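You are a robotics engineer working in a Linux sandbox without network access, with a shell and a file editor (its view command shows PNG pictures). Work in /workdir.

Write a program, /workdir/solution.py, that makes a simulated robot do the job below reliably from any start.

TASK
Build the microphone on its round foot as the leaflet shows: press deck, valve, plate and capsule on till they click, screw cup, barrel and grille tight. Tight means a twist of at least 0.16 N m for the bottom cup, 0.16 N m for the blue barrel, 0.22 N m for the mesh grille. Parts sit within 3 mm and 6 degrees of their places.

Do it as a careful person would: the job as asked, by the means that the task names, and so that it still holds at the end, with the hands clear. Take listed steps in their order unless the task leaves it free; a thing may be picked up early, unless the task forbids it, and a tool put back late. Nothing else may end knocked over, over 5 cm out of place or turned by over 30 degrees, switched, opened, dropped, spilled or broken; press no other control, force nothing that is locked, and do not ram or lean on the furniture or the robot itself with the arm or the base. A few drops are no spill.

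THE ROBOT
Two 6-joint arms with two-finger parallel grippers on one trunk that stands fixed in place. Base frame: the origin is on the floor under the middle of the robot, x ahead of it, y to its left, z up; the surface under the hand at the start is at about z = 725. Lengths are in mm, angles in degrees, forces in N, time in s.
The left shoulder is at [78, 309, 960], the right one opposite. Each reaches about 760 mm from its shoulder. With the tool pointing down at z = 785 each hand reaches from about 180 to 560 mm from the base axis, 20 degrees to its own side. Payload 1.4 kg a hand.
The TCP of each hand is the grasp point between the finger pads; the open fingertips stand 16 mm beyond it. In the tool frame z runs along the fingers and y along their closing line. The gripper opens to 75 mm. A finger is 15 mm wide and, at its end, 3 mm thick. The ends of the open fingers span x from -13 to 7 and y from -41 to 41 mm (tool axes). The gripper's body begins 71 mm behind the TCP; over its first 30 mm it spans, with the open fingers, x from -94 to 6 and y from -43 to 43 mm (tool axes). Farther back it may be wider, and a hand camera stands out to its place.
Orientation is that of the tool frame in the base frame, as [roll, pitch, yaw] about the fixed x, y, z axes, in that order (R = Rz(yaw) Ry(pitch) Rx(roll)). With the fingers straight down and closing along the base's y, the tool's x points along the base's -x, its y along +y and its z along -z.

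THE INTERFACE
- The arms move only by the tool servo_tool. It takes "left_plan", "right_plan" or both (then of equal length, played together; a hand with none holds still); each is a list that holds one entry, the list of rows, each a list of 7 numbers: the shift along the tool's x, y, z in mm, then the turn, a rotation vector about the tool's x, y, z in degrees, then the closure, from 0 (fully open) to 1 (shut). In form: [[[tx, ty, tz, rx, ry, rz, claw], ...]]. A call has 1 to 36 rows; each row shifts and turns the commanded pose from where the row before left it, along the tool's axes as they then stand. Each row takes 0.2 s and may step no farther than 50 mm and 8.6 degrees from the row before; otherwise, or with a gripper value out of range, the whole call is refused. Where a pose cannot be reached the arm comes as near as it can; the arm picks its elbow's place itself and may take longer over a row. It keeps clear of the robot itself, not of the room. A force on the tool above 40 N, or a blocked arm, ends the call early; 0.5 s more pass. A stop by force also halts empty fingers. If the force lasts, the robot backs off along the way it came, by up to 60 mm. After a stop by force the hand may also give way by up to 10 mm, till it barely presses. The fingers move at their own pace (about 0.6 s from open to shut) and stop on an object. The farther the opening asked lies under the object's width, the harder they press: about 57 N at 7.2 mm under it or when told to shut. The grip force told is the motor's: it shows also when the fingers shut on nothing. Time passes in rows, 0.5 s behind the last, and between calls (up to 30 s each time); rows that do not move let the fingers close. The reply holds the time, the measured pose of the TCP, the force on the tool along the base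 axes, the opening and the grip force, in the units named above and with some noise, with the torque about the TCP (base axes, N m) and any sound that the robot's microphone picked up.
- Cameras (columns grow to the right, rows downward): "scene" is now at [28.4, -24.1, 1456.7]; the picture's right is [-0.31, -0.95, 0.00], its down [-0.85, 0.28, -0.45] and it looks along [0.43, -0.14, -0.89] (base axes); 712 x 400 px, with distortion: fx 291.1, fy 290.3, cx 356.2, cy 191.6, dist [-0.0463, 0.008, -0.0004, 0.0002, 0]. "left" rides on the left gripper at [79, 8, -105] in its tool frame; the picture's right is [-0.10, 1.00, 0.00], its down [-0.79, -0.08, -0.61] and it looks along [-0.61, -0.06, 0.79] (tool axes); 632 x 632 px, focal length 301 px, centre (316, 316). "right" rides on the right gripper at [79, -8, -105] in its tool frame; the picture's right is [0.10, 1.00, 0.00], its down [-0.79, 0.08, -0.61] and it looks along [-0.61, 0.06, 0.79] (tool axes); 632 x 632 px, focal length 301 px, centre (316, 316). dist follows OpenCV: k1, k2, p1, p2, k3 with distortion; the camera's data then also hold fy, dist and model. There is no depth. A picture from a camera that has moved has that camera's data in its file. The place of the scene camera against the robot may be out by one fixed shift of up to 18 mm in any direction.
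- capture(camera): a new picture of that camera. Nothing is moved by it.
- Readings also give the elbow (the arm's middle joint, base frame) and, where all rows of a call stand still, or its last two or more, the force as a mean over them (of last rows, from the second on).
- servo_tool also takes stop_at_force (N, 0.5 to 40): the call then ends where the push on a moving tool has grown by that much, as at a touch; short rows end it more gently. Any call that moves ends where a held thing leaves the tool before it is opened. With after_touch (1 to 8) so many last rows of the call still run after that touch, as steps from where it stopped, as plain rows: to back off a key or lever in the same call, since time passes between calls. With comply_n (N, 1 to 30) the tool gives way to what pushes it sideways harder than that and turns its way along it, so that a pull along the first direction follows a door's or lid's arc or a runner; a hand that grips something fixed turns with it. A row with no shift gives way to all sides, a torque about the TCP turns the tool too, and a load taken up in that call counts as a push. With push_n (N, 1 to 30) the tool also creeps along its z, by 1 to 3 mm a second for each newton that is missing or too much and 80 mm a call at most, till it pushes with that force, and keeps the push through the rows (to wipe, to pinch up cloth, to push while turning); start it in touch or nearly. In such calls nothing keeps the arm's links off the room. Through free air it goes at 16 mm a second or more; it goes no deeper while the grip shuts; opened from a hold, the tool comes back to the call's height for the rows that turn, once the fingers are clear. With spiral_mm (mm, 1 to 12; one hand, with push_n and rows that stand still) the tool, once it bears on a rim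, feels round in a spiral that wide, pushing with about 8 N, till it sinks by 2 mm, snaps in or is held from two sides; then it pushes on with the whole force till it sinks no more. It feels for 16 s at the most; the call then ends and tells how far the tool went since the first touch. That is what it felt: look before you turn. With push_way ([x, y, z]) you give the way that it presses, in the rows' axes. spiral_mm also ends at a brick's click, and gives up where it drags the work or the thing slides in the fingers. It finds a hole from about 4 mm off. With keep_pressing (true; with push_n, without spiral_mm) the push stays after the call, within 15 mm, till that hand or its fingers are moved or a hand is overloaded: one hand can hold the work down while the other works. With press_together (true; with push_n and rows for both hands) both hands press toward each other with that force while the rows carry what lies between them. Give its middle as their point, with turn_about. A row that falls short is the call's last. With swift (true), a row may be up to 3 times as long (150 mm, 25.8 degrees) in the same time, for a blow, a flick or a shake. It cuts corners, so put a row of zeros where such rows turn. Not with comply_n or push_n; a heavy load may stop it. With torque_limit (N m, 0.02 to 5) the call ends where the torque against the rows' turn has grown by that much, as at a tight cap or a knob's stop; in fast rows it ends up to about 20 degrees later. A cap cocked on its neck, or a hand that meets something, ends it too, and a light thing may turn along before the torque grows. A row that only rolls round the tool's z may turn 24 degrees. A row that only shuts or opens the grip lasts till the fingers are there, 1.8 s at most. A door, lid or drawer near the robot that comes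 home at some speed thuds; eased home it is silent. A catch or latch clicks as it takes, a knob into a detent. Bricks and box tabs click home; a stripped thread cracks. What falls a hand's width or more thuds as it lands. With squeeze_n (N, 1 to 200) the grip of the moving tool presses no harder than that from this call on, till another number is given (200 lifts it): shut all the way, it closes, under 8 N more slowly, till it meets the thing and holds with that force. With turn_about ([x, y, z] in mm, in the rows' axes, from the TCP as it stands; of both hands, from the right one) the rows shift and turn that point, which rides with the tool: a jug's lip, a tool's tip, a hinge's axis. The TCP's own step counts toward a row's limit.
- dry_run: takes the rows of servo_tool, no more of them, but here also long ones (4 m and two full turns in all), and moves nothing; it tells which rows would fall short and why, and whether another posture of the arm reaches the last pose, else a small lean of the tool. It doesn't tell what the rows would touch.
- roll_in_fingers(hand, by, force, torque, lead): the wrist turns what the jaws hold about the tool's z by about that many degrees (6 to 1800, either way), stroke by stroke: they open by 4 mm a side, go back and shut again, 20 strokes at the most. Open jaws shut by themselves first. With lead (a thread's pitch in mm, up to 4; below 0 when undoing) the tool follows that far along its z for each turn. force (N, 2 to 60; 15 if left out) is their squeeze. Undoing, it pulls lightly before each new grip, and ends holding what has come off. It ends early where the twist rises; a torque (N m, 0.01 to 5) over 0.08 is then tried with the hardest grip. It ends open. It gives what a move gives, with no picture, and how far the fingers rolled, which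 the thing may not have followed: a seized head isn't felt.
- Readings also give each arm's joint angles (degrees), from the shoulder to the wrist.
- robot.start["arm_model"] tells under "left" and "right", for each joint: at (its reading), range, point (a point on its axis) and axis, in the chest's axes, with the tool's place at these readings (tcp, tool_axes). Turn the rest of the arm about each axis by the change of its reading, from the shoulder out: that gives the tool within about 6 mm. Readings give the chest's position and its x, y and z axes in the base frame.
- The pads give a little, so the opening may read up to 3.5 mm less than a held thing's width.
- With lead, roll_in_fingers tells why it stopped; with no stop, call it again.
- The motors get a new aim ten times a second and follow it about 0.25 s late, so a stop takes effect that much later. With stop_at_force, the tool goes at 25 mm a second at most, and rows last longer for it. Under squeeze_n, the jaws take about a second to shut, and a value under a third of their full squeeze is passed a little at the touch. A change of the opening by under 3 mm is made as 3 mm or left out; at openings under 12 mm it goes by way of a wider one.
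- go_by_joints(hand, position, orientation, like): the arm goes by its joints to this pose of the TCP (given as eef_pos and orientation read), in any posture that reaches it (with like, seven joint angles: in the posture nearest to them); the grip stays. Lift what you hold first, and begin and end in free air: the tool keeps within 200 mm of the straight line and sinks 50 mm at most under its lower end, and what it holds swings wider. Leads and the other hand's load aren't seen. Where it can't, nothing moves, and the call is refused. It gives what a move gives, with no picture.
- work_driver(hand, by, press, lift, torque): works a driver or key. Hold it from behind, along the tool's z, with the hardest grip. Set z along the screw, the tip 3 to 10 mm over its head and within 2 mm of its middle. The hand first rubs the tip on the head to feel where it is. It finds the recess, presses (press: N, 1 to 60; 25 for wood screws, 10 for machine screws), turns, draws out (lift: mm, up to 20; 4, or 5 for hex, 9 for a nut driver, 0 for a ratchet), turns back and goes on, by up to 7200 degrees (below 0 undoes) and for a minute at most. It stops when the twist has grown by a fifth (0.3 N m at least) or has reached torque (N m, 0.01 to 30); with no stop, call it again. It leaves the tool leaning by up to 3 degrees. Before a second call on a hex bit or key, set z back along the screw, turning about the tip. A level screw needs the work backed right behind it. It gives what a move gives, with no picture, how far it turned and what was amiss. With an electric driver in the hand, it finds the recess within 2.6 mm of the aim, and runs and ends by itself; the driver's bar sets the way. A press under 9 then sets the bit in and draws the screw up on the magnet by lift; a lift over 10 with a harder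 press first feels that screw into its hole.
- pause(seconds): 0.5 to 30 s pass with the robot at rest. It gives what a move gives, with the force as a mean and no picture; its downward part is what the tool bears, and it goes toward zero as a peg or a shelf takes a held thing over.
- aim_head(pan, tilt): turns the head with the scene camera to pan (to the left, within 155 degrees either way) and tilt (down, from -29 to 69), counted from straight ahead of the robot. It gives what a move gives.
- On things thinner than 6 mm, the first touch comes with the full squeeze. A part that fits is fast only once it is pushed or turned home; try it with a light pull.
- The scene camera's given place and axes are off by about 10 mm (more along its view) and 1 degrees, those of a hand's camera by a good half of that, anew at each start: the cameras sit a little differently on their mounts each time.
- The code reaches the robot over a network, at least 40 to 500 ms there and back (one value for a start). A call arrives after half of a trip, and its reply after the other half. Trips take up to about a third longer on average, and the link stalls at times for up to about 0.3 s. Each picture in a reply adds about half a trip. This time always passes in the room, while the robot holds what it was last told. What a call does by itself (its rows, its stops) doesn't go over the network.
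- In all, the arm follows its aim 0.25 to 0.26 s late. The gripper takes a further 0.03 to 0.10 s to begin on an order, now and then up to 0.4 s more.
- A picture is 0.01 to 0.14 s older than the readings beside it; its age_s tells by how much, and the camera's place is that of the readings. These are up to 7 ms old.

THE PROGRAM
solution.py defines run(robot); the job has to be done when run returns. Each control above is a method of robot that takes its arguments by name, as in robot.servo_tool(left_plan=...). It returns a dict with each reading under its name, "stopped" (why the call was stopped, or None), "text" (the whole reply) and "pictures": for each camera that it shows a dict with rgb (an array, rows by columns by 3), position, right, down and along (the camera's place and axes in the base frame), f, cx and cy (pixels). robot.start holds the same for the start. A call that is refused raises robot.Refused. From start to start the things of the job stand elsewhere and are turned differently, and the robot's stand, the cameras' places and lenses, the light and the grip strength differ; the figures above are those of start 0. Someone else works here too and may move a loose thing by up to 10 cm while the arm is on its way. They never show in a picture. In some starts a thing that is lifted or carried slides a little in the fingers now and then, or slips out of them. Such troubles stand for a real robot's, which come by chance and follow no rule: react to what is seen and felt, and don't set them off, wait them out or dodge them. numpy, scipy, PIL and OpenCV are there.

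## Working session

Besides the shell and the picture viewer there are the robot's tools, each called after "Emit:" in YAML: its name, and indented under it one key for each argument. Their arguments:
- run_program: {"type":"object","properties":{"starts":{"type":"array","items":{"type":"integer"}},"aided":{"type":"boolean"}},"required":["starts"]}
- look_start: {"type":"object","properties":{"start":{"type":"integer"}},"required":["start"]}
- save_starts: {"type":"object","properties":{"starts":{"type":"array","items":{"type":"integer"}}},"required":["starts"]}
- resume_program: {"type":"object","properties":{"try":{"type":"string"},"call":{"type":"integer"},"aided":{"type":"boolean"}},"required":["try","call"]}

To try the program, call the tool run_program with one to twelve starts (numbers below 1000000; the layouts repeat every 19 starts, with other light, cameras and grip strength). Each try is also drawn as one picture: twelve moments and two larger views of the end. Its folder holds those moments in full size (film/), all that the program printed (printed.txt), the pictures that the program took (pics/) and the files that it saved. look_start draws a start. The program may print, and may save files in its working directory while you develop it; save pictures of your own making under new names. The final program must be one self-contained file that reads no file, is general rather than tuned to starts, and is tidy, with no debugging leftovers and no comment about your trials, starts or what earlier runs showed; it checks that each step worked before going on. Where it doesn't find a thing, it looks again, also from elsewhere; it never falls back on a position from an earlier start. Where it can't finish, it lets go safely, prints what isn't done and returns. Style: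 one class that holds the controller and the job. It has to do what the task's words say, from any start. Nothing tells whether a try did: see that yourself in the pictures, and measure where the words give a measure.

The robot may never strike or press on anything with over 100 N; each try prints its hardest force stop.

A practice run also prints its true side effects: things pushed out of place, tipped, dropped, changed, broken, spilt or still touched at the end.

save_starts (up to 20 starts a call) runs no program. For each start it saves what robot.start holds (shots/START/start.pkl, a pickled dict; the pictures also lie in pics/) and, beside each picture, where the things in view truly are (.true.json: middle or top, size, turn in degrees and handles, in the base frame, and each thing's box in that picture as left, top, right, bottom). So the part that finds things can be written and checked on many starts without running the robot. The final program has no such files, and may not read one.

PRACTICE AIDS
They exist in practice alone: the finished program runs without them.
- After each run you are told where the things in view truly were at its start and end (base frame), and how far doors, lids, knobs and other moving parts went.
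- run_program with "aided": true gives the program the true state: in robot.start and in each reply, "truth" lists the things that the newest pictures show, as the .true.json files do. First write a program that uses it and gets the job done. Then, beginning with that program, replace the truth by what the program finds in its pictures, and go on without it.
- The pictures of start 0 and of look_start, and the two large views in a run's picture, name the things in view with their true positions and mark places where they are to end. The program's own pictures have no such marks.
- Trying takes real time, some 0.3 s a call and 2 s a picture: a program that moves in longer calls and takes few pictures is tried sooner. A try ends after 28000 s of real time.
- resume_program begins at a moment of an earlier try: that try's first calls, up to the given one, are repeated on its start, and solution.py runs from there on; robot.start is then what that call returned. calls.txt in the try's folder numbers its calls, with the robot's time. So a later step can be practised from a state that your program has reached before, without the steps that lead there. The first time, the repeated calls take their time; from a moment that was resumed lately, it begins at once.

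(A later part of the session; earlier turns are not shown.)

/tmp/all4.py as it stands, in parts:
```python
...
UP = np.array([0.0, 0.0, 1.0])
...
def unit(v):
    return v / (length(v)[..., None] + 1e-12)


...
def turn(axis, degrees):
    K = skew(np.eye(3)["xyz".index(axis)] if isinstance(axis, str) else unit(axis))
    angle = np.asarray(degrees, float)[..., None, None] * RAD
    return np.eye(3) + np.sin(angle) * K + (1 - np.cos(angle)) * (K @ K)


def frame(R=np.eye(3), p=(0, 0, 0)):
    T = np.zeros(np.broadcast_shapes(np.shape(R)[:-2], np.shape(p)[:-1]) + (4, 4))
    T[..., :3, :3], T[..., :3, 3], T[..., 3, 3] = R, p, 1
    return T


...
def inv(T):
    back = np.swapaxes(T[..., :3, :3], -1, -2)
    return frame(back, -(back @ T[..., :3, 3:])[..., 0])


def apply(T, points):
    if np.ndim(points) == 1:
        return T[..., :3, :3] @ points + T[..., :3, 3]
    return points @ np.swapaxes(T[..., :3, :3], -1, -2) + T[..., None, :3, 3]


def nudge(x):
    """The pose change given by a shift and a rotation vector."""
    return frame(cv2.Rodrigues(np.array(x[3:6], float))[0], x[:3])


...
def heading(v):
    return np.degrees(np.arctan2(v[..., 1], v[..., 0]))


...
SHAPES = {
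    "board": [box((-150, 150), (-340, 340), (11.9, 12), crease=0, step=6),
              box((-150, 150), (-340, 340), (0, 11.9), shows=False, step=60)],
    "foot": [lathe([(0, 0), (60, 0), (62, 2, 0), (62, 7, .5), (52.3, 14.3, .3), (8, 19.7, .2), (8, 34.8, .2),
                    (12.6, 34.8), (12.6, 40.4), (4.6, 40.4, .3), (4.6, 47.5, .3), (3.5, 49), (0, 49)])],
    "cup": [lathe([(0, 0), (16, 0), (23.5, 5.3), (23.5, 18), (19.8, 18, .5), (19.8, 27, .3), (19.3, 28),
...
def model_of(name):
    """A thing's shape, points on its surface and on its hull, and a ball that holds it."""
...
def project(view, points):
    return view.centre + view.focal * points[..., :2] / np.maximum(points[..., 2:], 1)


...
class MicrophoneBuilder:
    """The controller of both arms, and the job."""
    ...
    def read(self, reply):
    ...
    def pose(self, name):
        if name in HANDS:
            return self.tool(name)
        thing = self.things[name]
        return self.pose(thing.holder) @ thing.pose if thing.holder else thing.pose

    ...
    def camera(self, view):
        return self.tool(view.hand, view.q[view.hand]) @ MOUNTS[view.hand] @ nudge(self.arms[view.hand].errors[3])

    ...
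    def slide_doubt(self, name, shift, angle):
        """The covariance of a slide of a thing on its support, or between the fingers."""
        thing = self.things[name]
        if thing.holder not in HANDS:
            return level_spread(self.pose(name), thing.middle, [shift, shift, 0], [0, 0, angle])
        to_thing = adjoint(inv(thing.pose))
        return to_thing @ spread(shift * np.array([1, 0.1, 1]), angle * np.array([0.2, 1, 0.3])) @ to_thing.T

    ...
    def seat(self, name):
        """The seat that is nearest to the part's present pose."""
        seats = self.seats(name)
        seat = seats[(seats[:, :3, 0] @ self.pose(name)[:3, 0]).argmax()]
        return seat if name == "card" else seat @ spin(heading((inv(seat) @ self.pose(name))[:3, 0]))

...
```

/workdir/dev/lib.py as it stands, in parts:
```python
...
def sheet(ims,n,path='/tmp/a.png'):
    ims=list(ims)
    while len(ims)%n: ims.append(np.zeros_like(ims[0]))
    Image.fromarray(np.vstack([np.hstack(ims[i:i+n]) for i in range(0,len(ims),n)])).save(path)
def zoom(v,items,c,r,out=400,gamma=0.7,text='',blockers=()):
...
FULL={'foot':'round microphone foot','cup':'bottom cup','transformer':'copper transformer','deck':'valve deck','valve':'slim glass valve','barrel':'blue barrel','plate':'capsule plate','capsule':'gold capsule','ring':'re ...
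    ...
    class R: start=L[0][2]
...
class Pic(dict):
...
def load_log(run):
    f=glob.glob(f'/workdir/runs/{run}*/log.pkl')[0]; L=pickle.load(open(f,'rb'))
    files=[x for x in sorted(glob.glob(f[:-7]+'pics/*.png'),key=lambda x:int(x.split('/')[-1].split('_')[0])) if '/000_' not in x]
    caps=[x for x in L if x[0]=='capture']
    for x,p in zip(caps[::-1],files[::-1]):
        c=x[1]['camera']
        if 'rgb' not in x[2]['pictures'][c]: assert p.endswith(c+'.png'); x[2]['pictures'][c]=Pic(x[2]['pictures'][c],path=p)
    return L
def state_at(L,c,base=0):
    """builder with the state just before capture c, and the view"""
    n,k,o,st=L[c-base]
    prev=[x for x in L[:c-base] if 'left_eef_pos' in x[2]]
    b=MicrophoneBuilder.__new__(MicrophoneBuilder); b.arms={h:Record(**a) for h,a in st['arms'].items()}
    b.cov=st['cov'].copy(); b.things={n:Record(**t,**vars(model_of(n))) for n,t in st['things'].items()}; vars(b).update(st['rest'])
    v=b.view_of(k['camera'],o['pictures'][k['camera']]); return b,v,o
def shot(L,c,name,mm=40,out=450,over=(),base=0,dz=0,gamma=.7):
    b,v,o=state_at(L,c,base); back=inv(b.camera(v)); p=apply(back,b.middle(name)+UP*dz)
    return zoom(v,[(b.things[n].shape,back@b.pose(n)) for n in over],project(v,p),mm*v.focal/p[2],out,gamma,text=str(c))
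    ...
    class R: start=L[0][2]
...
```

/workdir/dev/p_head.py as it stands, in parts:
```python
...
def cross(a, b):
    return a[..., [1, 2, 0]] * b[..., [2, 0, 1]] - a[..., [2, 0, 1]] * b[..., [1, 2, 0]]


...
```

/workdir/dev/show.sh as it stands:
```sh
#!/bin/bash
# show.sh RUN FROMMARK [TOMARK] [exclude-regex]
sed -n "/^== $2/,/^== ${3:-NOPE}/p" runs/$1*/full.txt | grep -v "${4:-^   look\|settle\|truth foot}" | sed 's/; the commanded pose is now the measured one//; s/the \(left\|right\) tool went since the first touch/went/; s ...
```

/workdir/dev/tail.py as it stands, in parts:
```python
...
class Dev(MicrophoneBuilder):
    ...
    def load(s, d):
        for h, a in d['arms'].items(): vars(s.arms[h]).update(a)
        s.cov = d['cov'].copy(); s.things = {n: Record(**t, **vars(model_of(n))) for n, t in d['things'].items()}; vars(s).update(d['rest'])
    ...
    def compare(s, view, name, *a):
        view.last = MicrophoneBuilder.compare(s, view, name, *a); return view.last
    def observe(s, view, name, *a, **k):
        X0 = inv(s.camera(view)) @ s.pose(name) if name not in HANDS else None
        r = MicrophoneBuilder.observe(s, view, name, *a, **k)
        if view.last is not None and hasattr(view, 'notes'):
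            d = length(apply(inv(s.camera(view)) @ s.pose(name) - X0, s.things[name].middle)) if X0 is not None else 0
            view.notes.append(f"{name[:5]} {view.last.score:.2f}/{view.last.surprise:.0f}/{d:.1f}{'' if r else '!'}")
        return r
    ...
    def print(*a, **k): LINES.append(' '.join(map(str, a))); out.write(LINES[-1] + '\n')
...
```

```bash
cd /workdir; cat > /tmp/c3.py <<'E'
exec(open('/workdir/dev/lib.py').read())
for f in sorted(glob.glob('/workdir/runs/02[12]_*/marks.pkl')):
    M=pickle.load(open(f,'rb'))
    if 'card_in' not in M: continue
    run=f.split('/')[-2]; m=M['card_in']; T=m['truth']
    b=MicrophoneBuilder.__new__(MicrophoneBuilder); b.arms={h:Record(**a) for h,a in m['arms'].items()}
    b.things={n:Record(**t,**vars(model_of(n))) for n,t in m['things'].items()}; vars(b).update(m['rest'])
    d,c=T[FULL['deck']],T[FULL['card']]
    X=inv(b.seat('card'))@b.pose('card'); R=turn('z',d['yaw'])
    print(run,'est rel',X[:3,3],'yaw %.1f'%heading(X[:3,0]),'| true rel',R.T@(np.array(c['centre'])-d['centre'])-[0,10,30.5],'yaw %.0f'%((c['yaw']-d['yaw']+90)%180-90),'tilt',c['tilt'],'deck yaw err %.1f'%((heading(b.pose('deck')[:3,0])-d['yaw']+180)%360-180),'card yaw err %.1f'%((heading(b.pose('card')[:3,0])-c['yaw']+90)%180-90))
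E
OMP_NUM_THREADS=1 python /tmp/c3.py; for s in 83 86 84 79 87; do echo "--- $s"; W=175 dev/show.sh 022_start$s card_held 'card_done' '^   look\|settle\|truth foot\|grip' | head -14; done
```

```text
021_start58 est rel [-1.79  0.49  5.41] yaw 0.3 | true rel [-3.94 -1.37  2.5 ] yaw 37 tilt 1 deck yaw err 35.9 card yaw err -0.8
021_start64 est rel [-0.16 -0.04  6.33] yaw -0.4 | true rel [ 0.42 -0.52  3.5 ] yaw 1 tilt 0 deck yaw err 0.1 card yaw err -1.3
021_start71 est rel [-2.14  0.01  9.53] yaw -0.1 | true rel [ 1.59 -0.13  7.5 ] yaw 1 tilt 2 deck yaw err -0.1 card yaw err -1.2
021_start72 est rel [-1.38  0.41  7.86] yaw -0.4 | true rel [-0.37 -0.01  7.5 ] yaw 1 tilt 1 deck yaw err -0.3 card yaw err -1.8
021_start74 est rel [ 0.53 -0.12 11.06] yaw 0.1 | true rel [-1.22  0.37 10.5 ] yaw 1 tilt 1 deck yaw err 0.3 card yaw err -0.7
022_start76 est rel [-1.81 -0.49 11.22] yaw -0.1 | true rel [-2.64  0.44 10.5 ] yaw 1 tilt 2 deck yaw err 0.5 card yaw err -0.6
022_start78 est rel [ 2.63 -0.33 11.  ] yaw -0.2 | true rel [-2.01  0.63 10.5 ] yaw 0 tilt 2 deck yaw err 0.4 card yaw err 0.2
022_start79 est rel [0.06 0.34 7.12] yaw -0.1 | true rel [-0.68 -0.17  7.5 ] yaw 0 tilt 0 deck yaw err -0.4 card yaw err -0.5
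022_start80 est rel [-1.23 -0.66  6.06] yaw 0.1 | true rel [-0.26 -0.78  6.5 ] yaw 0 tilt 1 deck yaw err -0.0 card yaw err 0.0
022_start83 est rel [ 0.96 -0.91 10.91] yaw -0.3 | true rel [ 2.06 -0.74 10.5 ] yaw 0 tilt 1 deck yaw err -0.2 card yaw err -0.5
022_start84 est rel [-1.72  0.35  7.59] yaw 0.1 | true rel [-1.04  0.39  6.5 ] yaw 1 tilt 1 deck yaw err 0.3 card yaw err -0.6
022_start86 est rel [0.67 0.46 7.69] yaw -0.0 | true rel [-0.3   0.05  4.5 ] yaw -1 tilt 2 deck yaw err 0.5 card yaw err 1.5
022_start87 est rel [ 0.83 -0.06  6.24] yaw 0.5 | true rel [ 0.69 -0.18  3.5 ] yaw 1 tilt 2 deck yaw err -0.9 card yaw err -1.4
--- 83
== card_held call 394 t 755.9
 watch right True 0.4s dist 234 slope 14 bearing 88 q [ 9.94 -6.17 55.42 11.67 59.65 -51.36]
 rel dipped card [ 0.76 -1.43 11.39] tilt [-0.14 0.72] t 790.4 F [-2.8 1.7 0.5] [-0.02, 0.01, -0.02] w 0.7
 rel entered card [ 0.96 -0.91 10.91] tilt [-0.31 -0.05] t 792.3 F [ 2.1 -3.1 1.5] [0.07, 0.04, 0.0] w 0.7
== card_in call 418 t 792.3
 rel dipped card [ 1.32 -0.28 9.74] tilt [-0.45 -0. ] t 803.8 F [-2.6 3.4 6.1] [0.01, 0.0, 0.01] w 0.7
 ! 427 servo_tool 806.0 {'heard': 'thud'}
 rel left card [ 6.1 -0.54 2.95] tilt [-0.79 -1.06] t 808.0
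 truth card [409.0, 12.0, 741.0] yaw 4.0 tilt 90 [737.0, 745.0] {} | est [281.45 -39.19 842.07] tilt 1.6
== card_left call 430 t 808.0
Trouble: the card isn't home.
TROUBLE 430 RuntimeError("the card isn't home") confirm:1789 < confirm:2126 < mount:1817 < persist:1968
== trouble430 call 430 t 808.0
 rel dipped card [-0.37 0.71 -0.16] tilt [ 0.66 -0.29] t 830.5 F [-0.4 0.6 1.2] [0.03, 0.03, -0.02] w 0.0
--- 86
== card_held call 508 t 991.1
Trouble: the left hand can't reach the seat of the card.
TROUBLE 508 RuntimeError("the left hand can't reach the seat of the card") work_postures:1595 < bring:1610 < bring:2125 < mount:1801
== trouble508 call 508 t 991.1
 SLIDE card [-15.34 -3.18 35.09] [ 1.09 3.36 -2.22]
 plan card 0.1s left rank 0 slant 0 steep 4 open 24 cost 22 fit
 truth card [459.0, 198.0, 822.0] yaw -91.0 tilt 4 [792.0, 852.0] {} | est [458.16 195.55 820. ] tilt 4.0
== card_held call 531 t 1039.7
 watch right True 0.6s dist 222 slope 31 bearing 125 q [ 4.63 40.53 33.86 55.15 55.89 98.34]
 SLIDE card [-0.06 2.41 -3.85] [-2.12 -1.08 -1.09]
 rel dipped card [-0.04 -0.14 12.23] tilt [ 0.73 -0.03] t 1086.2 F [-1.4 2.3 1. ] [-0.02, 0.02, -0.03] w 1.1
 rel entered card [0.67 0.46 7.69] tilt [-0.64 -0.23] t 1088.3 F [ 2.1 -5.6 0.1] [0.06, -0.02, 0.02] w 1.1
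== card_in call 559 t 1088.3
 rel dipped card [1.32 0.8 3.59] tilt [-0.52 0.17] t 1098.9 F [-2.1 3.1 2.9] [-0.04, -0.02, 0.04] w 1.1
--- 84
== card_held call 358 t 674.6
 watch right True 0.8s dist 256 slope 19 bearing 88 q [ -1.87 53.56 7.9 72.28 66.21 -15.23]
 SLIDE card [-0.06 0.01 -4.38] [-0.27 2.42 1.05]
 rel dipped card [-0.22 -0.54 11.8 ] tilt [-0.2 -0.09] t 708.5 F [-0.4 2.6 0.6] [0.02, 0.0, 0.0] w 0.9
 rel entered card [-1.72 0.35 7.59] tilt [ 0.66 -0.23] t 710.5 F [-0.4 0.9 1.4] [0.07, 0.03, 0.02] w 0.9
== card_in call 382 t 710.5
 rel dipped card [-0.47 0.03 0.8 ] tilt [0.02 0.28] t 729.5 F [-0.5 0.5 2.2] [0.06, 0.02, -0.03] w 0.9
 rel left card [ 2.11 -0.22 -0.31] tilt [-1.22 0.57] t 733.8
 truth card [291.0, -30.0, 839.0] yaw -79.0 tilt 0 [809.0, 869.0] {} | est [289.34 -33.31 839.33] tilt 1.7
== card_left call 399 t 733.8
== card_done call 399 t 733.8
--- 79
== card_held call 611 t 1022.3
 watch right True 0.3s dist 224 slope 9 bearing 99 q [ 11.91 38.42 16.06 33.57 72.92 -21.92]
 SLIDE card [ 1.6 3.5 -1.25] [-2.63 2.05 -0.83]
 rel dipped card [-0.77 0.34 11.89] tilt [ 0.07 -0.22] t 1052.7 F [-0.7 0.4 0.9] [-0.01, -0.01, 0.0] w 1.0
 rel entered card [0.06 0.34 7.12] tilt [-0.32 -0.08] t 1054.5 F [-0.3 -1.1 1.3] [0.04, 0.0, -0.05] w 1.0
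== card_in call 634 t 1054.5
 rel dipped card [0.15 0.27 0.04] tilt [-0.08 0.03] t 1064.5 F [-1.6 1.8 2.1] [0.01, -0.03, 0.0] w 1.0
 rel left card [ 0.58 -0.41 0.54] tilt [-1.22 0.55] t 1067.8
 truth card [271.0, 12.0, 839.0] yaw 21.0 tilt 0 [809.0, 869.0] {} | est [270.15 12.72 839.45] tilt 1.5
== card_left call 646 t 1067.8
== card_done call 646 t 1067.8
--- 87
== card_held call 397 t 728.6
 watch right True 0.9s dist 259 slope 21 bearing 88 q [ -1.09 53.37 7.95 72.51 66.3 -15.31]
 rel dipped card [ 0.1 -0.14 13.31] tilt [-0.21 -0.2 ] t 764.4 F [-0.9 1.2 0.9] [0.03, 0.02, 0.0] w 0.9
 rel pre-wiggle card [ 0.33 0.42 11.59] tilt [-0.28 -0.08] t 767.5 F [-0.5 0.6 8.3] [0.04, 0.0, -0.02] w 0.9
 rel wiggled card [ 0.33 0.4 11.59] tilt [-0.28 -0.08] t 771.9 F [ 1.9 -1.5 8.6] [0.08, 0.06, -0.03] w 0.9
 rel dipped card [ 0. -0.17 13.54] tilt [-0.24 -0.12] t 786.9 F [-1.2 0.1 1.3] [0.06, 0.01, 0.01] w 0.9
 rel pre-wiggle card [ 0.49 0.34 11.7 ] tilt [-0.32 -0.24] t 790.1 F [ 0.9 -1.7 9.2] [0.07, 0.06, -0.02] w 0.9
 rel wiggled card [ 0.43 0.8 11.69] tilt [-0.32 -0.24] t 794.4 F [ 1.5 -2.5 10.1] [0.06, 0.07, 0.01] w 0.9
 rel dipped card [ 0.72 -0.52 12.59] tilt [-0.32 -0.11] t 810.5 F [-1.9 1. -0.3] [-0.01, -0.01, 0.05] w 0.9
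 rel entered card [ 0.83 -0.06 6.24] tilt [-0.31 -0.07] t 812.5 F [ 0.4 -0.5 1.5] [0.06, 0.03, 0.04] w 0.9
== card_in call 452 t 812.5
 rel dipped card [0.26 0.04 2.3 ] tilt [ 0.3 -0.04] t 830.9 F [-0.8 1.7 3.3] [-0.04, -0.01, -0.03] w 0.9
 rel left card [-1.2 -0. 0.22] tilt [ 1.2 -1.5] t 835.1
 truth card [291.0, -23.0, 839.0] yaw -62.0 tilt 1 [809.0, 869.0] {} | est [289.26 -28.54 838.58] tilt 1.8
```

```bash
cd /workdir; sed -n 70,100p dev/lib.py; cat > /tmp/c4.py <<'E'
exec(open('/workdir/dev/lib.py').read())
ims=[]
for s in (76,80,84,79):
    L=load_log(f'022_start{s}'); M=pickle.load(open(f'/workdir/runs/022_start{s}/marks.pkl','rb'))
    c0=M['deck_held']['call']; c1=M['deck_left']['call']
    caps=[i for i in range(c0-25,c1+1) if L[i][0]=='capture']
    for i in [[i for i in caps if i<=c0][-1],[i for i in caps if i>c0][-2]]:
        b,v,o=state_at(L,i); b.observe(v,'deck')
        c=project(v,apply(inv(b.camera(v))@b.pose('deck'),np.array([0,8,22.])))
        ims.append(zoom(v,[],c,50,330,0.5))
sheet(ims,4)
E
OMP_NUM_THREADS=1 python /tmp/c4.py
```

```text
    for x,p in zip(caps[::-1],files[::-1]):
        c=x[1]['camera']
        if 'rgb' not in x[2]['pictures'][c]: assert p.endswith(c+'.png'); x[2]['pictures'][c]=Pic(x[2]['pictures'][c],path=p)
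    return L
def state_at(L,c,base=0):
    """builder with the state just before capture c, and the view"""
    n,k,o,st=L[c-base]
    prev=[x for x in L[:c-base] if 'left_eef_pos' in x[2]]
    b=MicrophoneBuilder.__new__(MicrophoneBuilder); b.arms={h:Record(**a) for h,a in st['arms'].items()}
    b.cov=st['cov'].copy(); b.things={n:Record(**t,**vars(model_of(n))) for n,t in st['things'].items()}; vars(b).update(st['rest'])
    v=b.view_of(k['camera'],o['pictures'][k['camera']]); return b,v,o
def shot(L,c,name,mm=40,out=450,over=(),base=0,dz=0,gamma=.7):
    b,v,o=state_at(L,c,base); back=inv(b.camera(v)); p=apply(back,b.middle(name)+UP*dz)
    return zoom(v,[(b.things[n].shape,back@b.pose(n)) for n in over],project(v,p),mm*v.focal/p[2],out,gamma,text=str(c))
def surveyed(s,cls=None):
    st=pickle.load(open(f'/tmp/surv{s}.pkl','rb')); cls=cls or MicrophoneBuilder
    b=cls.__new__(cls); b.arms={h:Record(**a) for h,a in st['arms'].items()}; b.cov=st['cov']; b.fitted=[]; b.fallen=set()
    b.things={'board':Record(slot=st['board'][1],pose=st['board'][0],holder=None,lost=False,**vars(model_of('board')))}
    views=[]
    for h,q,rgb,f,c in st['views']:
        v=make_view(rgb,f,c); v.hand,v.q,v.grippers=h,q,{k:gripper(75.) for k in HANDS}; views.append(v)
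    return b,views,st['T']
def survey_of(s,cls=None):
    f=sorted(glob.glob(f'/workdir/runs/0[01][0-9]_start{s}/log.pkl')); f=[x for x in f if x.split('/')[-2][:3] in('008','009','010','014')][0]
    L=pickle.load(open(f,'rb'))
    class R: start=L[0][2]
    b=(cls or MicrophoneBuilder)(R); views=[]; T={}
    for n,k,o,st in L:
        for t in o.get('truth',[]): T[t['name']]=t
        if n=='capture': views.append(b.view_of(k['camera'],o['pictures'][k['camera']]))
        else: b.read(o)
```

View /tmp/a.png

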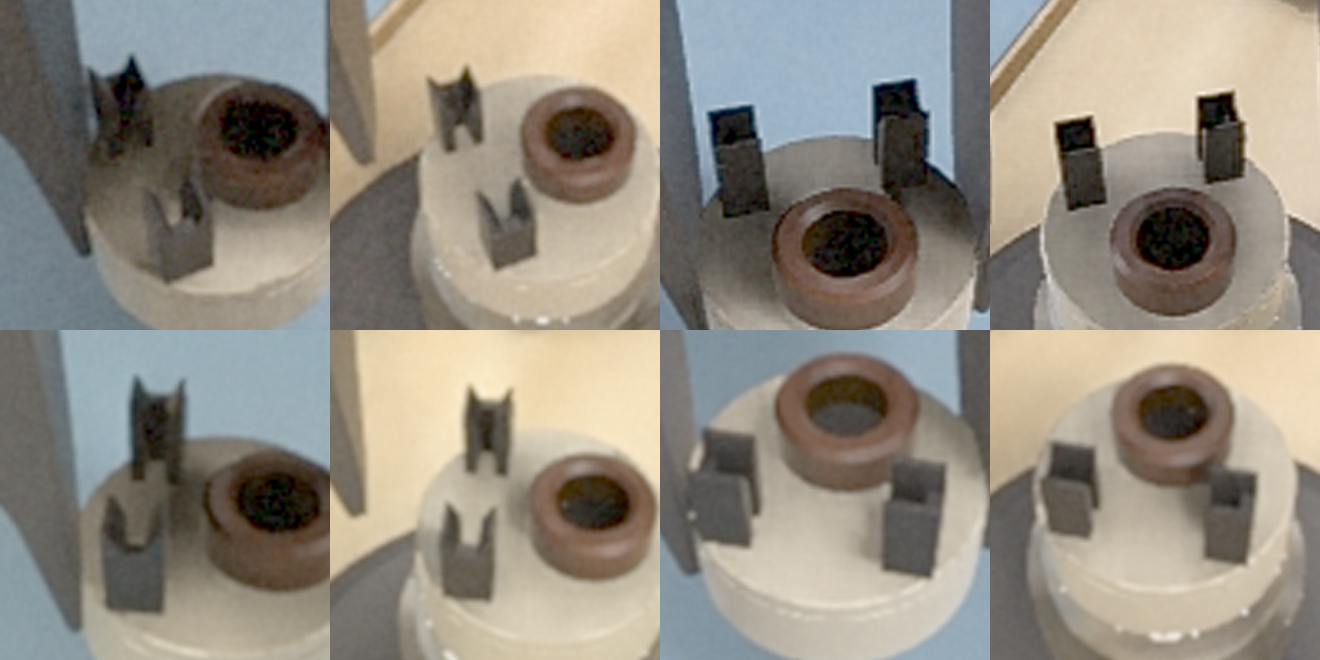

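```bash
cd /workdir; for s in 80 76 84 85 81; do echo "--- $s"; W=190 dev/show.sh 022_start$s grille_done 'windscreen_done' 'settle\|truth foot\|^   look.*XXXX' | sed 's/\(look [0-9]* .\) .*\(grill [^ ]* winds [^ ]*\)/\1 \2/; s/^\( look [0-9]* .\) .*\(winds [^ ]*\)/\1 \2/' | awk '/^ look/{printf "%s;",$0; next}{print}' | head -19 | cut -c1-230; done
```

```text
--- 80
== grille_done call 889 t 1593.7
 plan windscreen 0.6s right rank 0 slant 8 steep 8 open 75 cost 16 fit
 look 891 r winds 0.84/5/3.5; look 893 r winds 0.82/3/0.8; ! 898 servo_tool 1613.5 {'row1': 'the held thing left the tool'}
 grip r (52, 200) 50.0 3.0 t 1613.5
 SLIDE windscreen [-1.58 -2.23 3.06] [-0.45 -0.69 0.06]
 look 900 r winds 0.40/1/4.1; truth windscreen [409.0, -340.0, 816.0] yaw -88.0 tilt 0 [789.0, 844.0] {} | est [ 409.43 -342.47 815.46] tilt 1.1
== windscreen_held call 900 t 1615.5
 watch left True 3.8s dist 267 slope 13 bearing -51 q [-20.12 -29.92 69.86 -19.5 -58.94 -55.56]
 look 906 l winds 0.76/23/4.5; look 907 r winds 0.43/17/0.8; look 909 l winds 0.70/1/0.2; look 910 r winds 0.44/11/0.3; look 913 l winds 0.68/1/0.1; look 914 r winds 0.47/4/0.1; rel dipped windscreen [ 0.63 0.08 37.55] tilt [-0.39
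 rel pre-wiggle windscreen [ 1.41 1.13 33.02] tilt [-0.31 -0.49] t 1651.3 F [-0.8 0. 3.6] [-0.04, -0.02, -0.02] w 50.8
 rel wiggled windscreen [ 3.47 -0.32 28.91] tilt [-1.03 0.12] t 1655.6 F [-1.3 -1.5 2. ] [0.01, -0.05, 0.0] w 50.8
 SLIDE windscreen [ -1.42 0.81 -11.09] [ 5.7 -0.58 -0.83]
 look 921 l winds 0.58/2/11.2; SLIDE windscreen [ 0.28 0.1 -0.18] [-2.07 -3.06 0.09]
 look 922 r winds 0.48/1/0.3; look 925 l winds 0.77/15/1.5; look 926 r winds 0.48/4/0.3; look 928 l winds 0.71/6/0.2; look 929 r winds 0.54/17/0.3; rel dipped windscreen [ 1.17 0.92 36.68] tilt [-0.84 0.22] t 1671.3 F [-1.5 -4. 0.
 rel pre-wiggle windscreen [ 3.05 1.35 32.49] tilt [-0.86 -0.69] t 1674.5 F [ 0.2 -1.1 2.7] [-0.02, 0.02, -0.01] w 50.8
 rel wiggled windscreen [ 3.97 0.09 26.64] tilt [-1.37 0.05] t 1678.7 F [-0.5 -1.7 0.7] [0.02, -0.02, 0.01] w 57.0
 SLIDE windscreen [-1.83 1.46 -8.42] [-3.06 0.89 0.31]
 look 937 l winds 0.71/1/8.7; look 938 r winds 0.75/12/1.6; look 941 l winds 0.76/2/0.4; look 942 r winds 0.77/2/0.2; look 944 l winds 0.74/1/0.2; look 945 r winds 0.77/1/0.1; rel dipped windscreen [-0.26 0.38 34.67] tilt [0.02 0.
 look 952 l winds 0.68/0/0.1; look 953 r winds 0.76/0/0.1; rel entered windscreen [-0.11 -0.09 28.49] tilt [-0.13 0.27] t 1697.8 F [3.2 2.6 1. ] [-0.02, 0.08, 0.02] w 57.0
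--- 76
== grille_done call 832 t 1463.1
 plan windscreen 0.9s right rank 0 slant 15 steep 15 open 75 cost 15 fit
 look 835 r winds 0.78/1/1.9; look 837 r winds 0.75/0/0.5; grip r (52, 200) 52.3 1.9 t 1494.2
 look 844 r winds 0.23/19/0.0!; look 845 r winds 0.26/15/0.0!;Trouble: the windscreen doesn't lie right in the fingers.
TROUBLE 845 RuntimeError("the windscreen doesn't lie right in the fingers") take:1498 < fetch:1923 < mount:1799 < persist:1968
== trouble845 call 845 t 1496.2
 SLIDE windscreen [-3.08 1.19 10.05] [-1.8 -2.1 0.14]
 look 848 r winds 0.43/8/10.6; grip r (75,) 75.0 0.0 t 1505.6
 SLIDE windscreen [-12.67 9.13 -0.98] [ 0.2 -0.18 0. ]
 look 853 r winds 0.78/1/15.7; plan windscreen 1.2s right rank 0 slant 15 steep 15 open 75 cost 15 fit
 look 855 r winds 0.83/3/1.9; look 857 r winds 0.75/2/0.8; grip r (52, 200) 52.3 1.7 t 1526.3
 look 864 r winds 0.27/6/0.0!; look 865 r winds 0.43/16/14.3; truth windscreen [302.0, -321.0, 809.0] yaw 78.0 tilt 0 [781.0, 836.0] {} | est [ 309.59 -318.3 799.93] tilt 3.9
== windscreen_held call 865 t 1528.3
 watch left True 0.5s dist 242 slope 4 bearing -60 q [ -9.99 2.47 63.91 -0.78 -59.93 -45.98]
 look 870 l winds 0.32/11/1.2; look 871 r winds 0.49/16/0.9; look 873 l winds 0.22/64/0.0!; look 874 r winds 0.48/6/0.1; look 878 l winds 0.20/15/0.0!; look 879 r winds 0.49/4/0.1; rel dipped windscreen [-0. -0.6 35.01] tilt [ 1.2
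 look 884 l winds 0.25/29/0.0!; look 885 r winds 0.29/18/0.0!; rel entered windscreen [-0.1 -0.72 29.28] tilt [0.09 0.04] t 1560.0 F [2.4 3.7 2.7] [-0.07, -0.01, 0.01] w 52.5
== windscreen_in call 885 t 1560.0
 rel pre-wiggle windscreen [-0.85 0.84 14.95] tilt [-1.54 0.4 ] t 1565.3 F [0.8 0.3 9. ] [0.1, -0.1, -0.04] w 57.3
 rel wiggled windscreen [-1.11 0.91 15.09] tilt [-1.49 0.38] t 1569.5 F [0.4 0.1 8.1] [0.09, -0.1, -0.02] w 57.3
--- 84
== grille_done call 840 t 1602.2
 plan windscreen 1.1s right rank 0 slant 15 steep 15 open 75 cost 15 fit
 look 842 r winds 0.80/1/0.1; look 844 r winds 0.77/1/0.3; ! 850 servo_tool 1627.0 {'row1': 'the held thing left the tool'}
 grip r (52, 200) 52.2 0.0 t 1627.0
 SLIDE windscreen [-5.65 0.66 15.85] [-0.37 -2.96 0.1 ]
 look 852 r winds 0.44/5/16.8; truth windscreen [326.0, -298.0, 807.0] yaw 137.0 tilt 0 [780.0, 835.0] {} | est [ 334.72 -294.94 792.49] tilt 3.4
== windscreen_held call 852 t 1629.2
 watch left True 0.5s dist 188 slope 14 bearing -88 q [-15.34 35.33 21.99 43.36 -66.37 -38.92]
 look 858 l winds 0.37/27/0.0!; look 859 r winds 0.41/3/0.7; SLIDE windscreen [ 9.05 -0.33 -2.86] [-0.99 -1.73 0.23]
 look 861 l winds 0.46/2/9.5; SLIDE windscreen [-8.96 0.01 3.75] [ 0.56 -3.59 -0.01]
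 look 862 r winds 0.41/1/9.7; look 867 l winds 0.20/19/0.0!; look 868 r winds 0.42/13/0.9; rel dipped windscreen [-0.05 0.54 35.58] tilt [0.45 1.24] t 1665.1 F [-1.1 -1.7 -0.6] [-0.01, 0.0, 0.01] w 51.9
 look 874 l winds 0.15/11/0.0!; look 875 r winds 0.44/1/0.5; rel entered windscreen [ 0.04 -0.33 29.17] tilt [0.28 0.7 ] t 1667.3 F [2.7 3.3 2. ] [-0.01, 0.04, 0.02] w 51.9
== windscreen_in call 875 t 1667.3
 rel pre-wiggle windscreen [-0.59 -2.58 3.2 ] tilt [-0.31 -0.14] t 1674.3 F [-0.6 0.4 3.8] [0.03, -0.04, 0.04] w 57.1
 rel wiggled windscreen [-0.67 -2.44 3. ] tilt [-0.31 -0.14] t 1678.7 F [-0.7 -1.3 4.7] [0.07, -0.03, 0.03] w 57.1
 ! 880 servo_tool 1680.8 {'heard': 'thud'}
 grip r (72,) 72.2 0.1 t 1680.8
 look 882 l winds 0.26/5/0.0!; look 883 r winds 0.20/15/0.0!;Trouble: the windscreen isn't to be seen in its fit.
TROUBLE 883 RuntimeError("the windscreen isn't to be seen in its fit") lose:1466 < release:1772 < release:2144 < mount:1814
--- 85
== grille_done call 665 t 1304.9
 plan windscreen 1.2s right rank 0 slant 8 steep 8 open 75 cost 13 fit
 look 667 r winds 0.87/1/0.3; look 669 r winds 0.84/1/0.4; ! 676 servo_tool 1327.5 {'row1': 'the held thing left the tool'}
 grip r (52, 200) 49.4 3.5 t 1327.5
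 SLIDE windscreen [-1.05 -2.44 1.48] [ 0.4 -0.78 -0.05]
 look 678 r winds 0.38/1/3.0; truth windscreen [307.0, -206.0, 806.0] yaw -123.0 tilt 0 [779.0, 833.0] {} | est [ 310.31 -206.26 805.12] tilt 0.7
== windscreen_held call 678 t 1329.6
 watch left True 0.3s dist 265 slope 4 bearing -81 q [ -1.92 25.5 31.53 34.78 -72.18 -16.03]
 SLIDE windscreen [ 7.22 -5.27 -5.4 ] [ 2.14 1.95 -0.25]
 look 681 l winds 0.74/1; look 682 r winds 0.44/17/5.0; look 684 l winds 0.68/10/0.8; look 685 r winds 0.44/3/0.4; SLIDE windscreen [ 3.31 -4.15 -0.55] [-1.75 0.25 0.26]
 look 689 l winds 0.73/1/; look 690 r winds 0.25/11/0.0!; rel dipped windscreen [-1.68 1.14 37.11] tilt [0.24 0.31] t 1364.7 F [-0.1 -2.6 1.3] [-0.06, 0.02, 0.01] w 51.2
 look 701 l winds 0.31/42/0.0!; look 702 r winds 0.29/5/0.0!; rel entered windscreen [-3.32 1.62 31.81] tilt [ 1. -0.22] t 1366.8 F [1.8 0.4 3.1] [-0.05, 0.0, 0.04] w 51.2
== windscreen_in call 702 t 1366.8
 rel pre-wiggle windscreen [-7.15 2.96 12.59] tilt [ 2.19 -0.87] t 1373.4 F [1.7 0.6 9.7] [-0.13, 0.05, -0.01] w 57.2
 rel wiggled windscreen [-6.93 3.59 12.92] tilt [ 2.15 -1.03] t 1377.8 F [-0.6 -1.4 7.2] [-0.11, 0.02, -0.01] w 57.2
 grip r (72,) 72.3 0.0 t 1380.1
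 look 709 l winds 0.30/7/0.0!; look 710 r winds 0.25/7/0.0!;Trouble: the windscreen isn't to be seen in its fit.
TROUBLE 710 RuntimeError("the windscreen isn't to be seen in its fit") lose:1466 < release:1772 < release:2144 < mount:1814
== trouble710 call 710 t 1382.1
--- 81
== grille_done call 752 t 1566.4
 plan windscreen 0.8s right rank 0 slant 15 steep 15 open 75 cost 14 fit
 look 754 r winds 0.82/1/2.0; look 756 r winds 0.77/0/0.3; grip r (52, 200) 52.4 2.4 t 1594.5
 look 764 r winds 0.24/81/0.0!; SLIDE windscreen [-1.33 0.08 3.92] [ 0.19 -0.91 -0.03]
 look 765 r winds 0.47/1/4.1; truth windscreen [320.0, -323.0, 809.0] yaw 5.0 tilt 1 [782.0, 837.0] {} | est [ 325.99 -326.66 791.03] tilt 7.4
== windscreen_held call 765 t 1596.9
 watch left True 0.6s dist 166 slope 16 bearing -95 q [-14.09 35.73 22.05 43.01 -66.06 -39.08]
 SLIDE windscreen [-7.94 -0.26 -2.1 ] [ 0.56 -9.53 -0.11]
 look 770 l winds 0.38/1/8.3; look 771 r winds 0.21/43/0.0!; look 773 l winds 0.18/14/0.0!; SLIDE windscreen [8.03 0.27 2.73] [-0.44 6.59 0.07]
 look 774 r winds 0.22/24/0.0! wind; look 781 l winds 0.20/12/0.0!; look 782 r winds 0.39/3/0.5; rel dipped windscreen [-0.88 -0.62 35.71] tilt [-0.07 0.56] t 1650.5 F [-1. -0.4 0.1] [-0.02, 0.03, -0.02] w 52.4
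 look 793 l winds 0.20/10/0.0!; look 794 r winds 0.39/0/0.4; rel entered windscreen [-0.47 -1. 30.66] tilt [-0.03 0.04] t 1652.8 F [2.4 4. 1.5] [-0.05, 0.01, -0.02] w 52.4
== windscreen_in call 794 t 1652.8
 rel pre-wiggle windscreen [-3.95 -4.35 5.65] tilt [0.5 0.22] t 1660.4 F [-0.6 0.3 4. ] [0.01, -0.01, 0.0] w 52.7
 rel wiggled windscreen [-5.43 -6.49 0.19] tilt [1.13 1.11] t 1665.0 F [0.3 1.2 3.7] [0.03, -0.07, -0.01] w 57.5
 ! 799 servo_tool 1667.4 {'heard': 'thud'}
 grip r (72,) 72.4 0.1 t 1667.4
 look 801 l winds 0.15/4/0.0!; look 802 r winds 0.20/8/0.0!;Trouble: the windscreen isn't to be seen in its fit.
TROUBLE 802 RuntimeError("the windscreen isn't to be seen in its fit") lose:1466 < release:1772 < release:2144 < mount:1814
== trouble802 call 802 t 1669.6
```

```bash
cd /workdir; cat > /tmp/c5.py <<'E'
exec(open('/workdir/dev/lib.py').read())
ims=[]
for s,cs in ((84,(844,852,858,874,875)),(80,(900,913,921,937,952)),(76,(864,870,884,885,892))):
    L=load_log(f'022_start{s}')
    for c in cs:
        while L[c][0]!='capture': c+=1
        ims.append(shot(L,c,'windscreen',60,280,over=('windscreen',)))
    del L
sheet(ims,5)
E
OMP_NUM_THREADS=1 python /tmp/c5.py;  W=190 dev/show.sh 022_start80 windscreen_in 'windscreen_done' 'settle\|truth foot\|^   look'
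```

```text
== windscreen_in call 953 t 1697.8
 rel pre-wiggle windscreen [-0.7 -0.36 -0.8 ] tilt [-0.11 0.07] t 1703.2 F [-0.3 -0.5 5.8] [-0.01, 0.06, 0.04] w 57.0
 rel wiggled windscreen [-0.5 -0.62 -1. ] tilt [-0.19 0.18] t 1707.4 F [ 0.7 -0.2 6.9] [-0.01, 0.1, 0.05] w 57.0
 grip r (72,) 72.1 0.1 t 1709.4
 rel left windscreen [-0.18 -0.32 0.42] tilt [-0. 0.33] t 1711.3
 truth windscreen [282.0, -30.0, 931.0] yaw -21.0 tilt 0 [904.0, 958.0] {} | est [281.25 -26.82 931.45] tilt 0.4
 top press windscreen
 lean 10 True [280.34 -25.67 972.85] [ 0.3 1.5 12.9] [-0.03, -0.01, -0.05]
 lean 14 True [280.39 -25.63 971.39] [-0.1 2.2 17.9] [-0.11, 0.07, -0.03]
 lean 18 True [279.61 -26.98 969.37] [-0.3 2.7 22.1] [-0.07, 0.06, -0.03]
 grip r (75,) 74.9 0.1 t 1749.6
 rel topped windscreen [ 0.65 -0.03 -1.06] tilt [ 0.22 -0.24] t 1749.6
 truth windscreen [282.0, -31.0, 931.0] yaw -21.0 tilt 0 [904.0, 958.0] {} | est [280.95 -27.44 929.96] tilt 1.0
== windscreen_left call 982 t 1749.6
== windscreen_done call 982 t 1749.6
```

View /tmp/a.png

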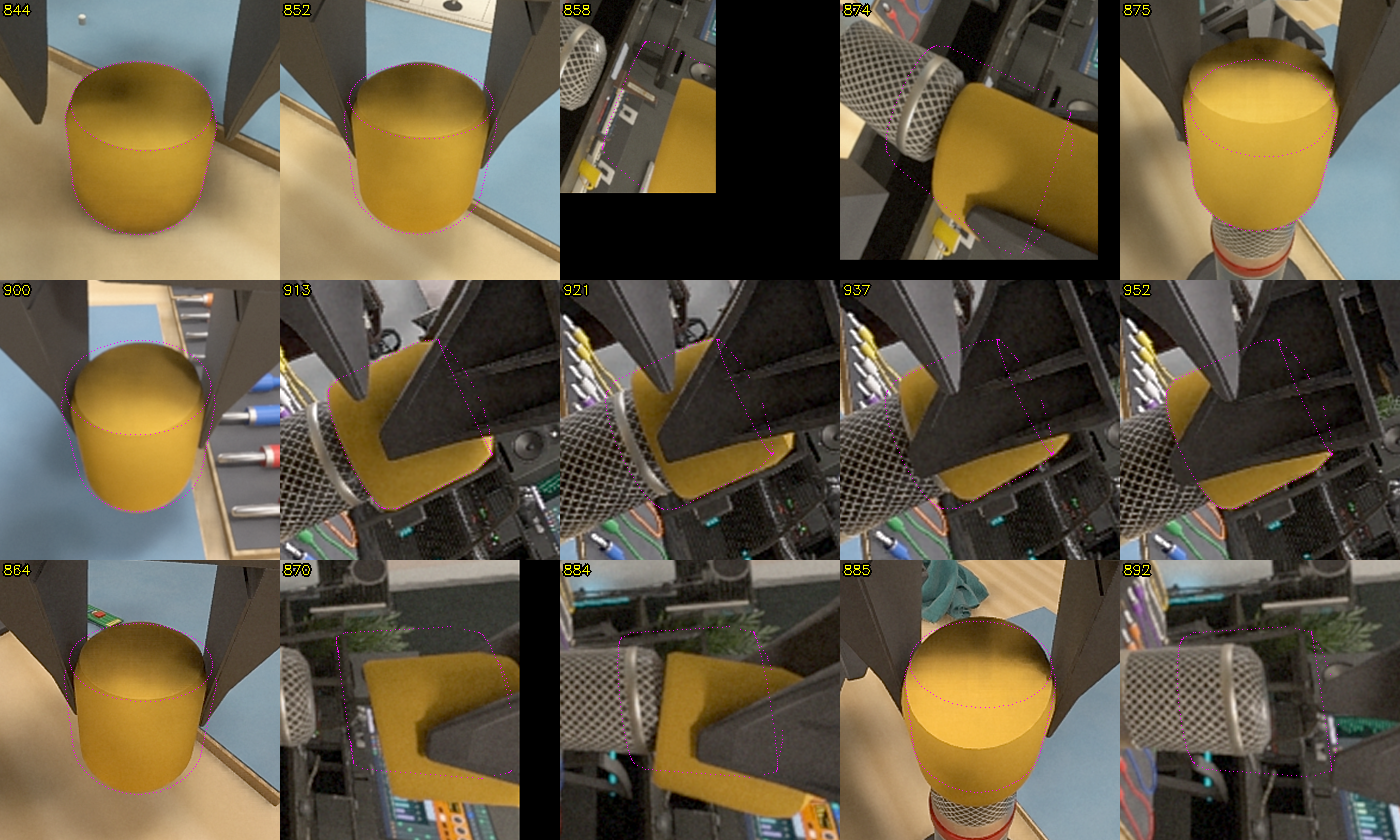

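```bash
cd /workdir; cat > /tmp/c6.py <<'E'
exec(open('/workdir/dev/lib.py').read())
for s,cs in ((80,(900,909,910,913)),(85,(678,684,685)),(84,(852,))):
    L=load_log(f'022_start{s}')
    for c in cs:
        b,v,o=state_at(L,c); b.observe(v,v.hand); th=b.things['windscreen']; y=inv(th.pose)[:3,1]*[1,1,0]; y=unit(y); x=np.cross(y,UP); w=b.arms[th.holder].width
        out=[]
        for sx in (1,1.04,1.08,1.13):
            T=frame(np.eye(3)+(w/60-1)*np.outer(y,y)+(sx-1)*np.outer(x,x))
            th.shape=[Record(**{**vars(bd),'pose':T,'back':np.linalg.inv(T)}) for bd in SHAPES['windscreen']]
            f=b.compare(v,'windscreen',b.slide_doubt('windscreen',6,5)); out.append(f'{sx}: {f.score:.2f} {(th.pose@nudge(f.x))[:3,3].round()}')
        print(s,c,v.hand,w,' '.join(out))
E
OMP_NUM_THREADS=1 python /tmp/c6.py; for s in 77 87; do echo "--- $s";  W=150 dev/show.sh 022_start$s grille_held 'trouble' 'settle\|truth foot\|^   look\|pre-wig' | head -17; done
```

```text
80 900 right 50.8 1: 0.69 [ 6.  0. 32.] 1.04: 0.49 [ 5.  0. 33.] 1.08: 0.45 [ 6.  0. 33.] 1.13: 0.48 [ 3. -0. 25.]
80 909 left 50.8 1: 0.70 [ 5. -1. 33.] 1.04: 0.69 [ 6. -6. 34.] 1.08: 0.64 [  7. -11.  35.] 1.13: 0.57 [ 1. -0. 33.]
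80 910 right 50.8 1: 0.67 [ 6. -0. 31.] 1.04: 0.64 [ 7. -0. 31.] 1.08: 0.47 [ 6. -0. 29.] 1.13: 0.46 [ 3. -1. 25.]
80 913 left 50.8 1: 0.68 [ 5. -1. 32.] 1.04: 0.62 [ 6. -6. 33.] 1.08: 0.56 [  8. -13.  35.] 1.13: 0.39 [ 3. -4. 35.]
85 678 right 51.2 1: 0.61 [ 5. -0. 31.] 1.04: 0.60 [ 7. -0. 31.] 1.08: 0.44 [ 3.  1. 35.] 1.13: 0.46 [ 4. -1. 26.]
85 684 left 51.2 1: 0.73 [ 1.  3. 32.] 1.04: 0.76 [ 6. -4. 31.] 1.08: 0.75 [ 8. -6. 31.] 1.13: 0.77 [10. -7. 31.]
85 685 right 51.2 1: 0.71 [ 7. -0. 30.] 1.04: 0.39 [-1. -2. 38.] 1.08: 0.55 [ 5. -0. 26.] 1.13: 0.52 [ 4. -1. 26.]
84 852 right 51.9 1: 0.49 [ 9. -0. 29.] 1.04: 0.52 [11. -0. 28.] 1.08: 0.50 [12. -0. 28.] 1.13: 0.43 [11. -0. 29.]
--- 77
== grille_held call 626 t 1162.4
 watch left True 1.6s dist 230 slope 20 bearing -83 q [ -6.95 31.37 46.39 26.36 -68.29 -57.76]
 rel dipped grille [-0.69 0.35 19.34] tilt [-0.64 0.04] t 1193.3 F [-2.3 -1.7 2.8] [0.01, 0.0, -0.01] w 45.2
 rel wiggled grille [-2.75 -0.71 19.04] tilt [0.93 0.03] t 1200.9 F [0.3 0.7 6.5] [0.0, -0.01, -0.01] w 45.2
 rel dipped grille [-0.18 0.17 19.6 ] tilt [0.4 0.24] t 1218.6 F [-2.6 -2.7 1.8] [0.01, -0.06, 0.01] w 45.2
 rel wiggled grille [-1.3 -0.6 18.67] tilt [0.7 0.1] t 1226.2 F [ 0.7 -0.1 6.5] [0.0, -0.05, -0.02] w 45.2
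 rel dipped grille [-0.68 -1.13 20.1 ] tilt [-0.03 0.4 ] t 1248.9 F [-2.3 -2.7 2.3] [0.01, -0.02, -0.01] w 45.2
 rel wiggled grille [-2.31 -2.05 19.73] tilt [0.45 0.52] t 1256.4 F [-0.2 -0.2 5.6] [0.01, -0.07, 0.05] w 45.2
 rel dipped grille [ 1.17 1.47 21.49] tilt [-0.27 -0.23] t 1272.5 F [-1.3 -1.7 2.6] [0.0, -0.01, 0.01] w 45.2
 rel wiggled grille [-1.46 0.29 20.51] tilt [ 0.49 -0.43] t 1280.0 F [0.8 0.8 7. ] [0.0, -0.04, 0.0] w 45.2
 rel dipped grille [-1.2 -0.23 20.72] tilt [ 0.53 -0.07] t 1299.3 F [-1.3 -1.3 3.1] [0.01, -0.03, 0.0] w 45.2
 rel wiggled grille [-2.16 -1.22 19.74] tilt [ 0.74 -0.25] t 1307.0 F [2.4 1.9 9.1] [-0.02, -0.05, 0.03] w 45.2
 rel dipped grille [-1.6 1.83 21.77] tilt [ 0.34 -0.5 ] t 1324.7 F [-0.3 -0.4 3.6] [0.03, -0.04, 0.02] w 45.2
 rel wiggled grille [-2.7 0.73 20.66] tilt [ 0.66 -0.78] t 1332.2 F [1.7 2. 9.6] [-0.03, -0.02, -0.01] w 45.2
 rel dipped grille [ 0.77 2.74 21.82] tilt [-0. -0.58] t 1355.0 F [-1.1 -1.3 3.2] [0.01, -0.02, -0.01] w 45.2
Trouble: the grille doesn't go in.
TROUBLE 758 RuntimeError("the grille doesn't go in") enter:1647 < enter:2113 < mount:1804 < persist:1968
--- 87
== grille_held call 790 t 1461.2
 watch right True 0.7s dist 191 slope 13 bearing 82 q [13.27 22.68 23.87 41.42 40.49 2.24]
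 SLIDE grille [-2.29 -0.09 3.63] [-1.5 9.52 -0.01]
 SLIDE grille [ 29.76 -24.43 -0.56] [-2.11 -0.44 0.1 ]
 ! 801 servo_tool 1483.6 {'left hand out of reach, approached as far as the arm can': 'row 1 (row 1: joint 4 at its end (1 is at the shoulder); short 
 SLIDE foot [-2.21 -4.6 -1.44] [ 0.08 -0.43 0. ]
 SLIDE foot [ 1.52 3.95 -0.06] [ 0.04 -0.02 0. ]
 rel dipped grille [26.8 3.47 28.27] tilt [-3.31 0.47] t 1491.4 F [-2.1 0.3 1.7] [0.04, 0.03, 0.03] w 45.6
 SLIDE foot [-3.05 -4.54 -0.6 ] [ 0.05 -0.39 -0. ]
 SLIDE foot [ 2.41 3.17 -0.15] [ 0.08 -0.12 0. ]
 SLIDE grille [-11.88 13.42 18.9 ] [ 0.57 -11.28 0.36]
 rel dipped grille [17.47 0.59 -9.71] tilt [-2.15 0.45] t 1504.8 F [-2.5 3.8 1.7] [0.02, 0.0, -0.03] w 45.3
 SLIDE grille [ 1.39 -0.91 -13.09] [ 3.53 6.94 -0.05]
 SLIDE grille [-14.46 10.12 -7.31] [2.14 1.55 0.05]
 rel dipped grille [-3.6 -1.52 24.55] tilt [-2.44 -0.19] t 1516.9 F [ 0.4 -2.9 0.4] [0.01, 0.03, -0.02] w 45.3
 rel dipped grille [ 1.64 -5.47 18.92] tilt [1.43 1.25] t 1530.0 F [-0.4 -0.6 1.8] [0.06, 0.03, 0.0] w 45.3
 rel dipped grille [ 2.4 -5.25 18.17] tilt [1.66 1.8 ] t 1540.6 F [-0.3 -2. 4.6] [0.09, 0.19, 0.03] w 45.3
```

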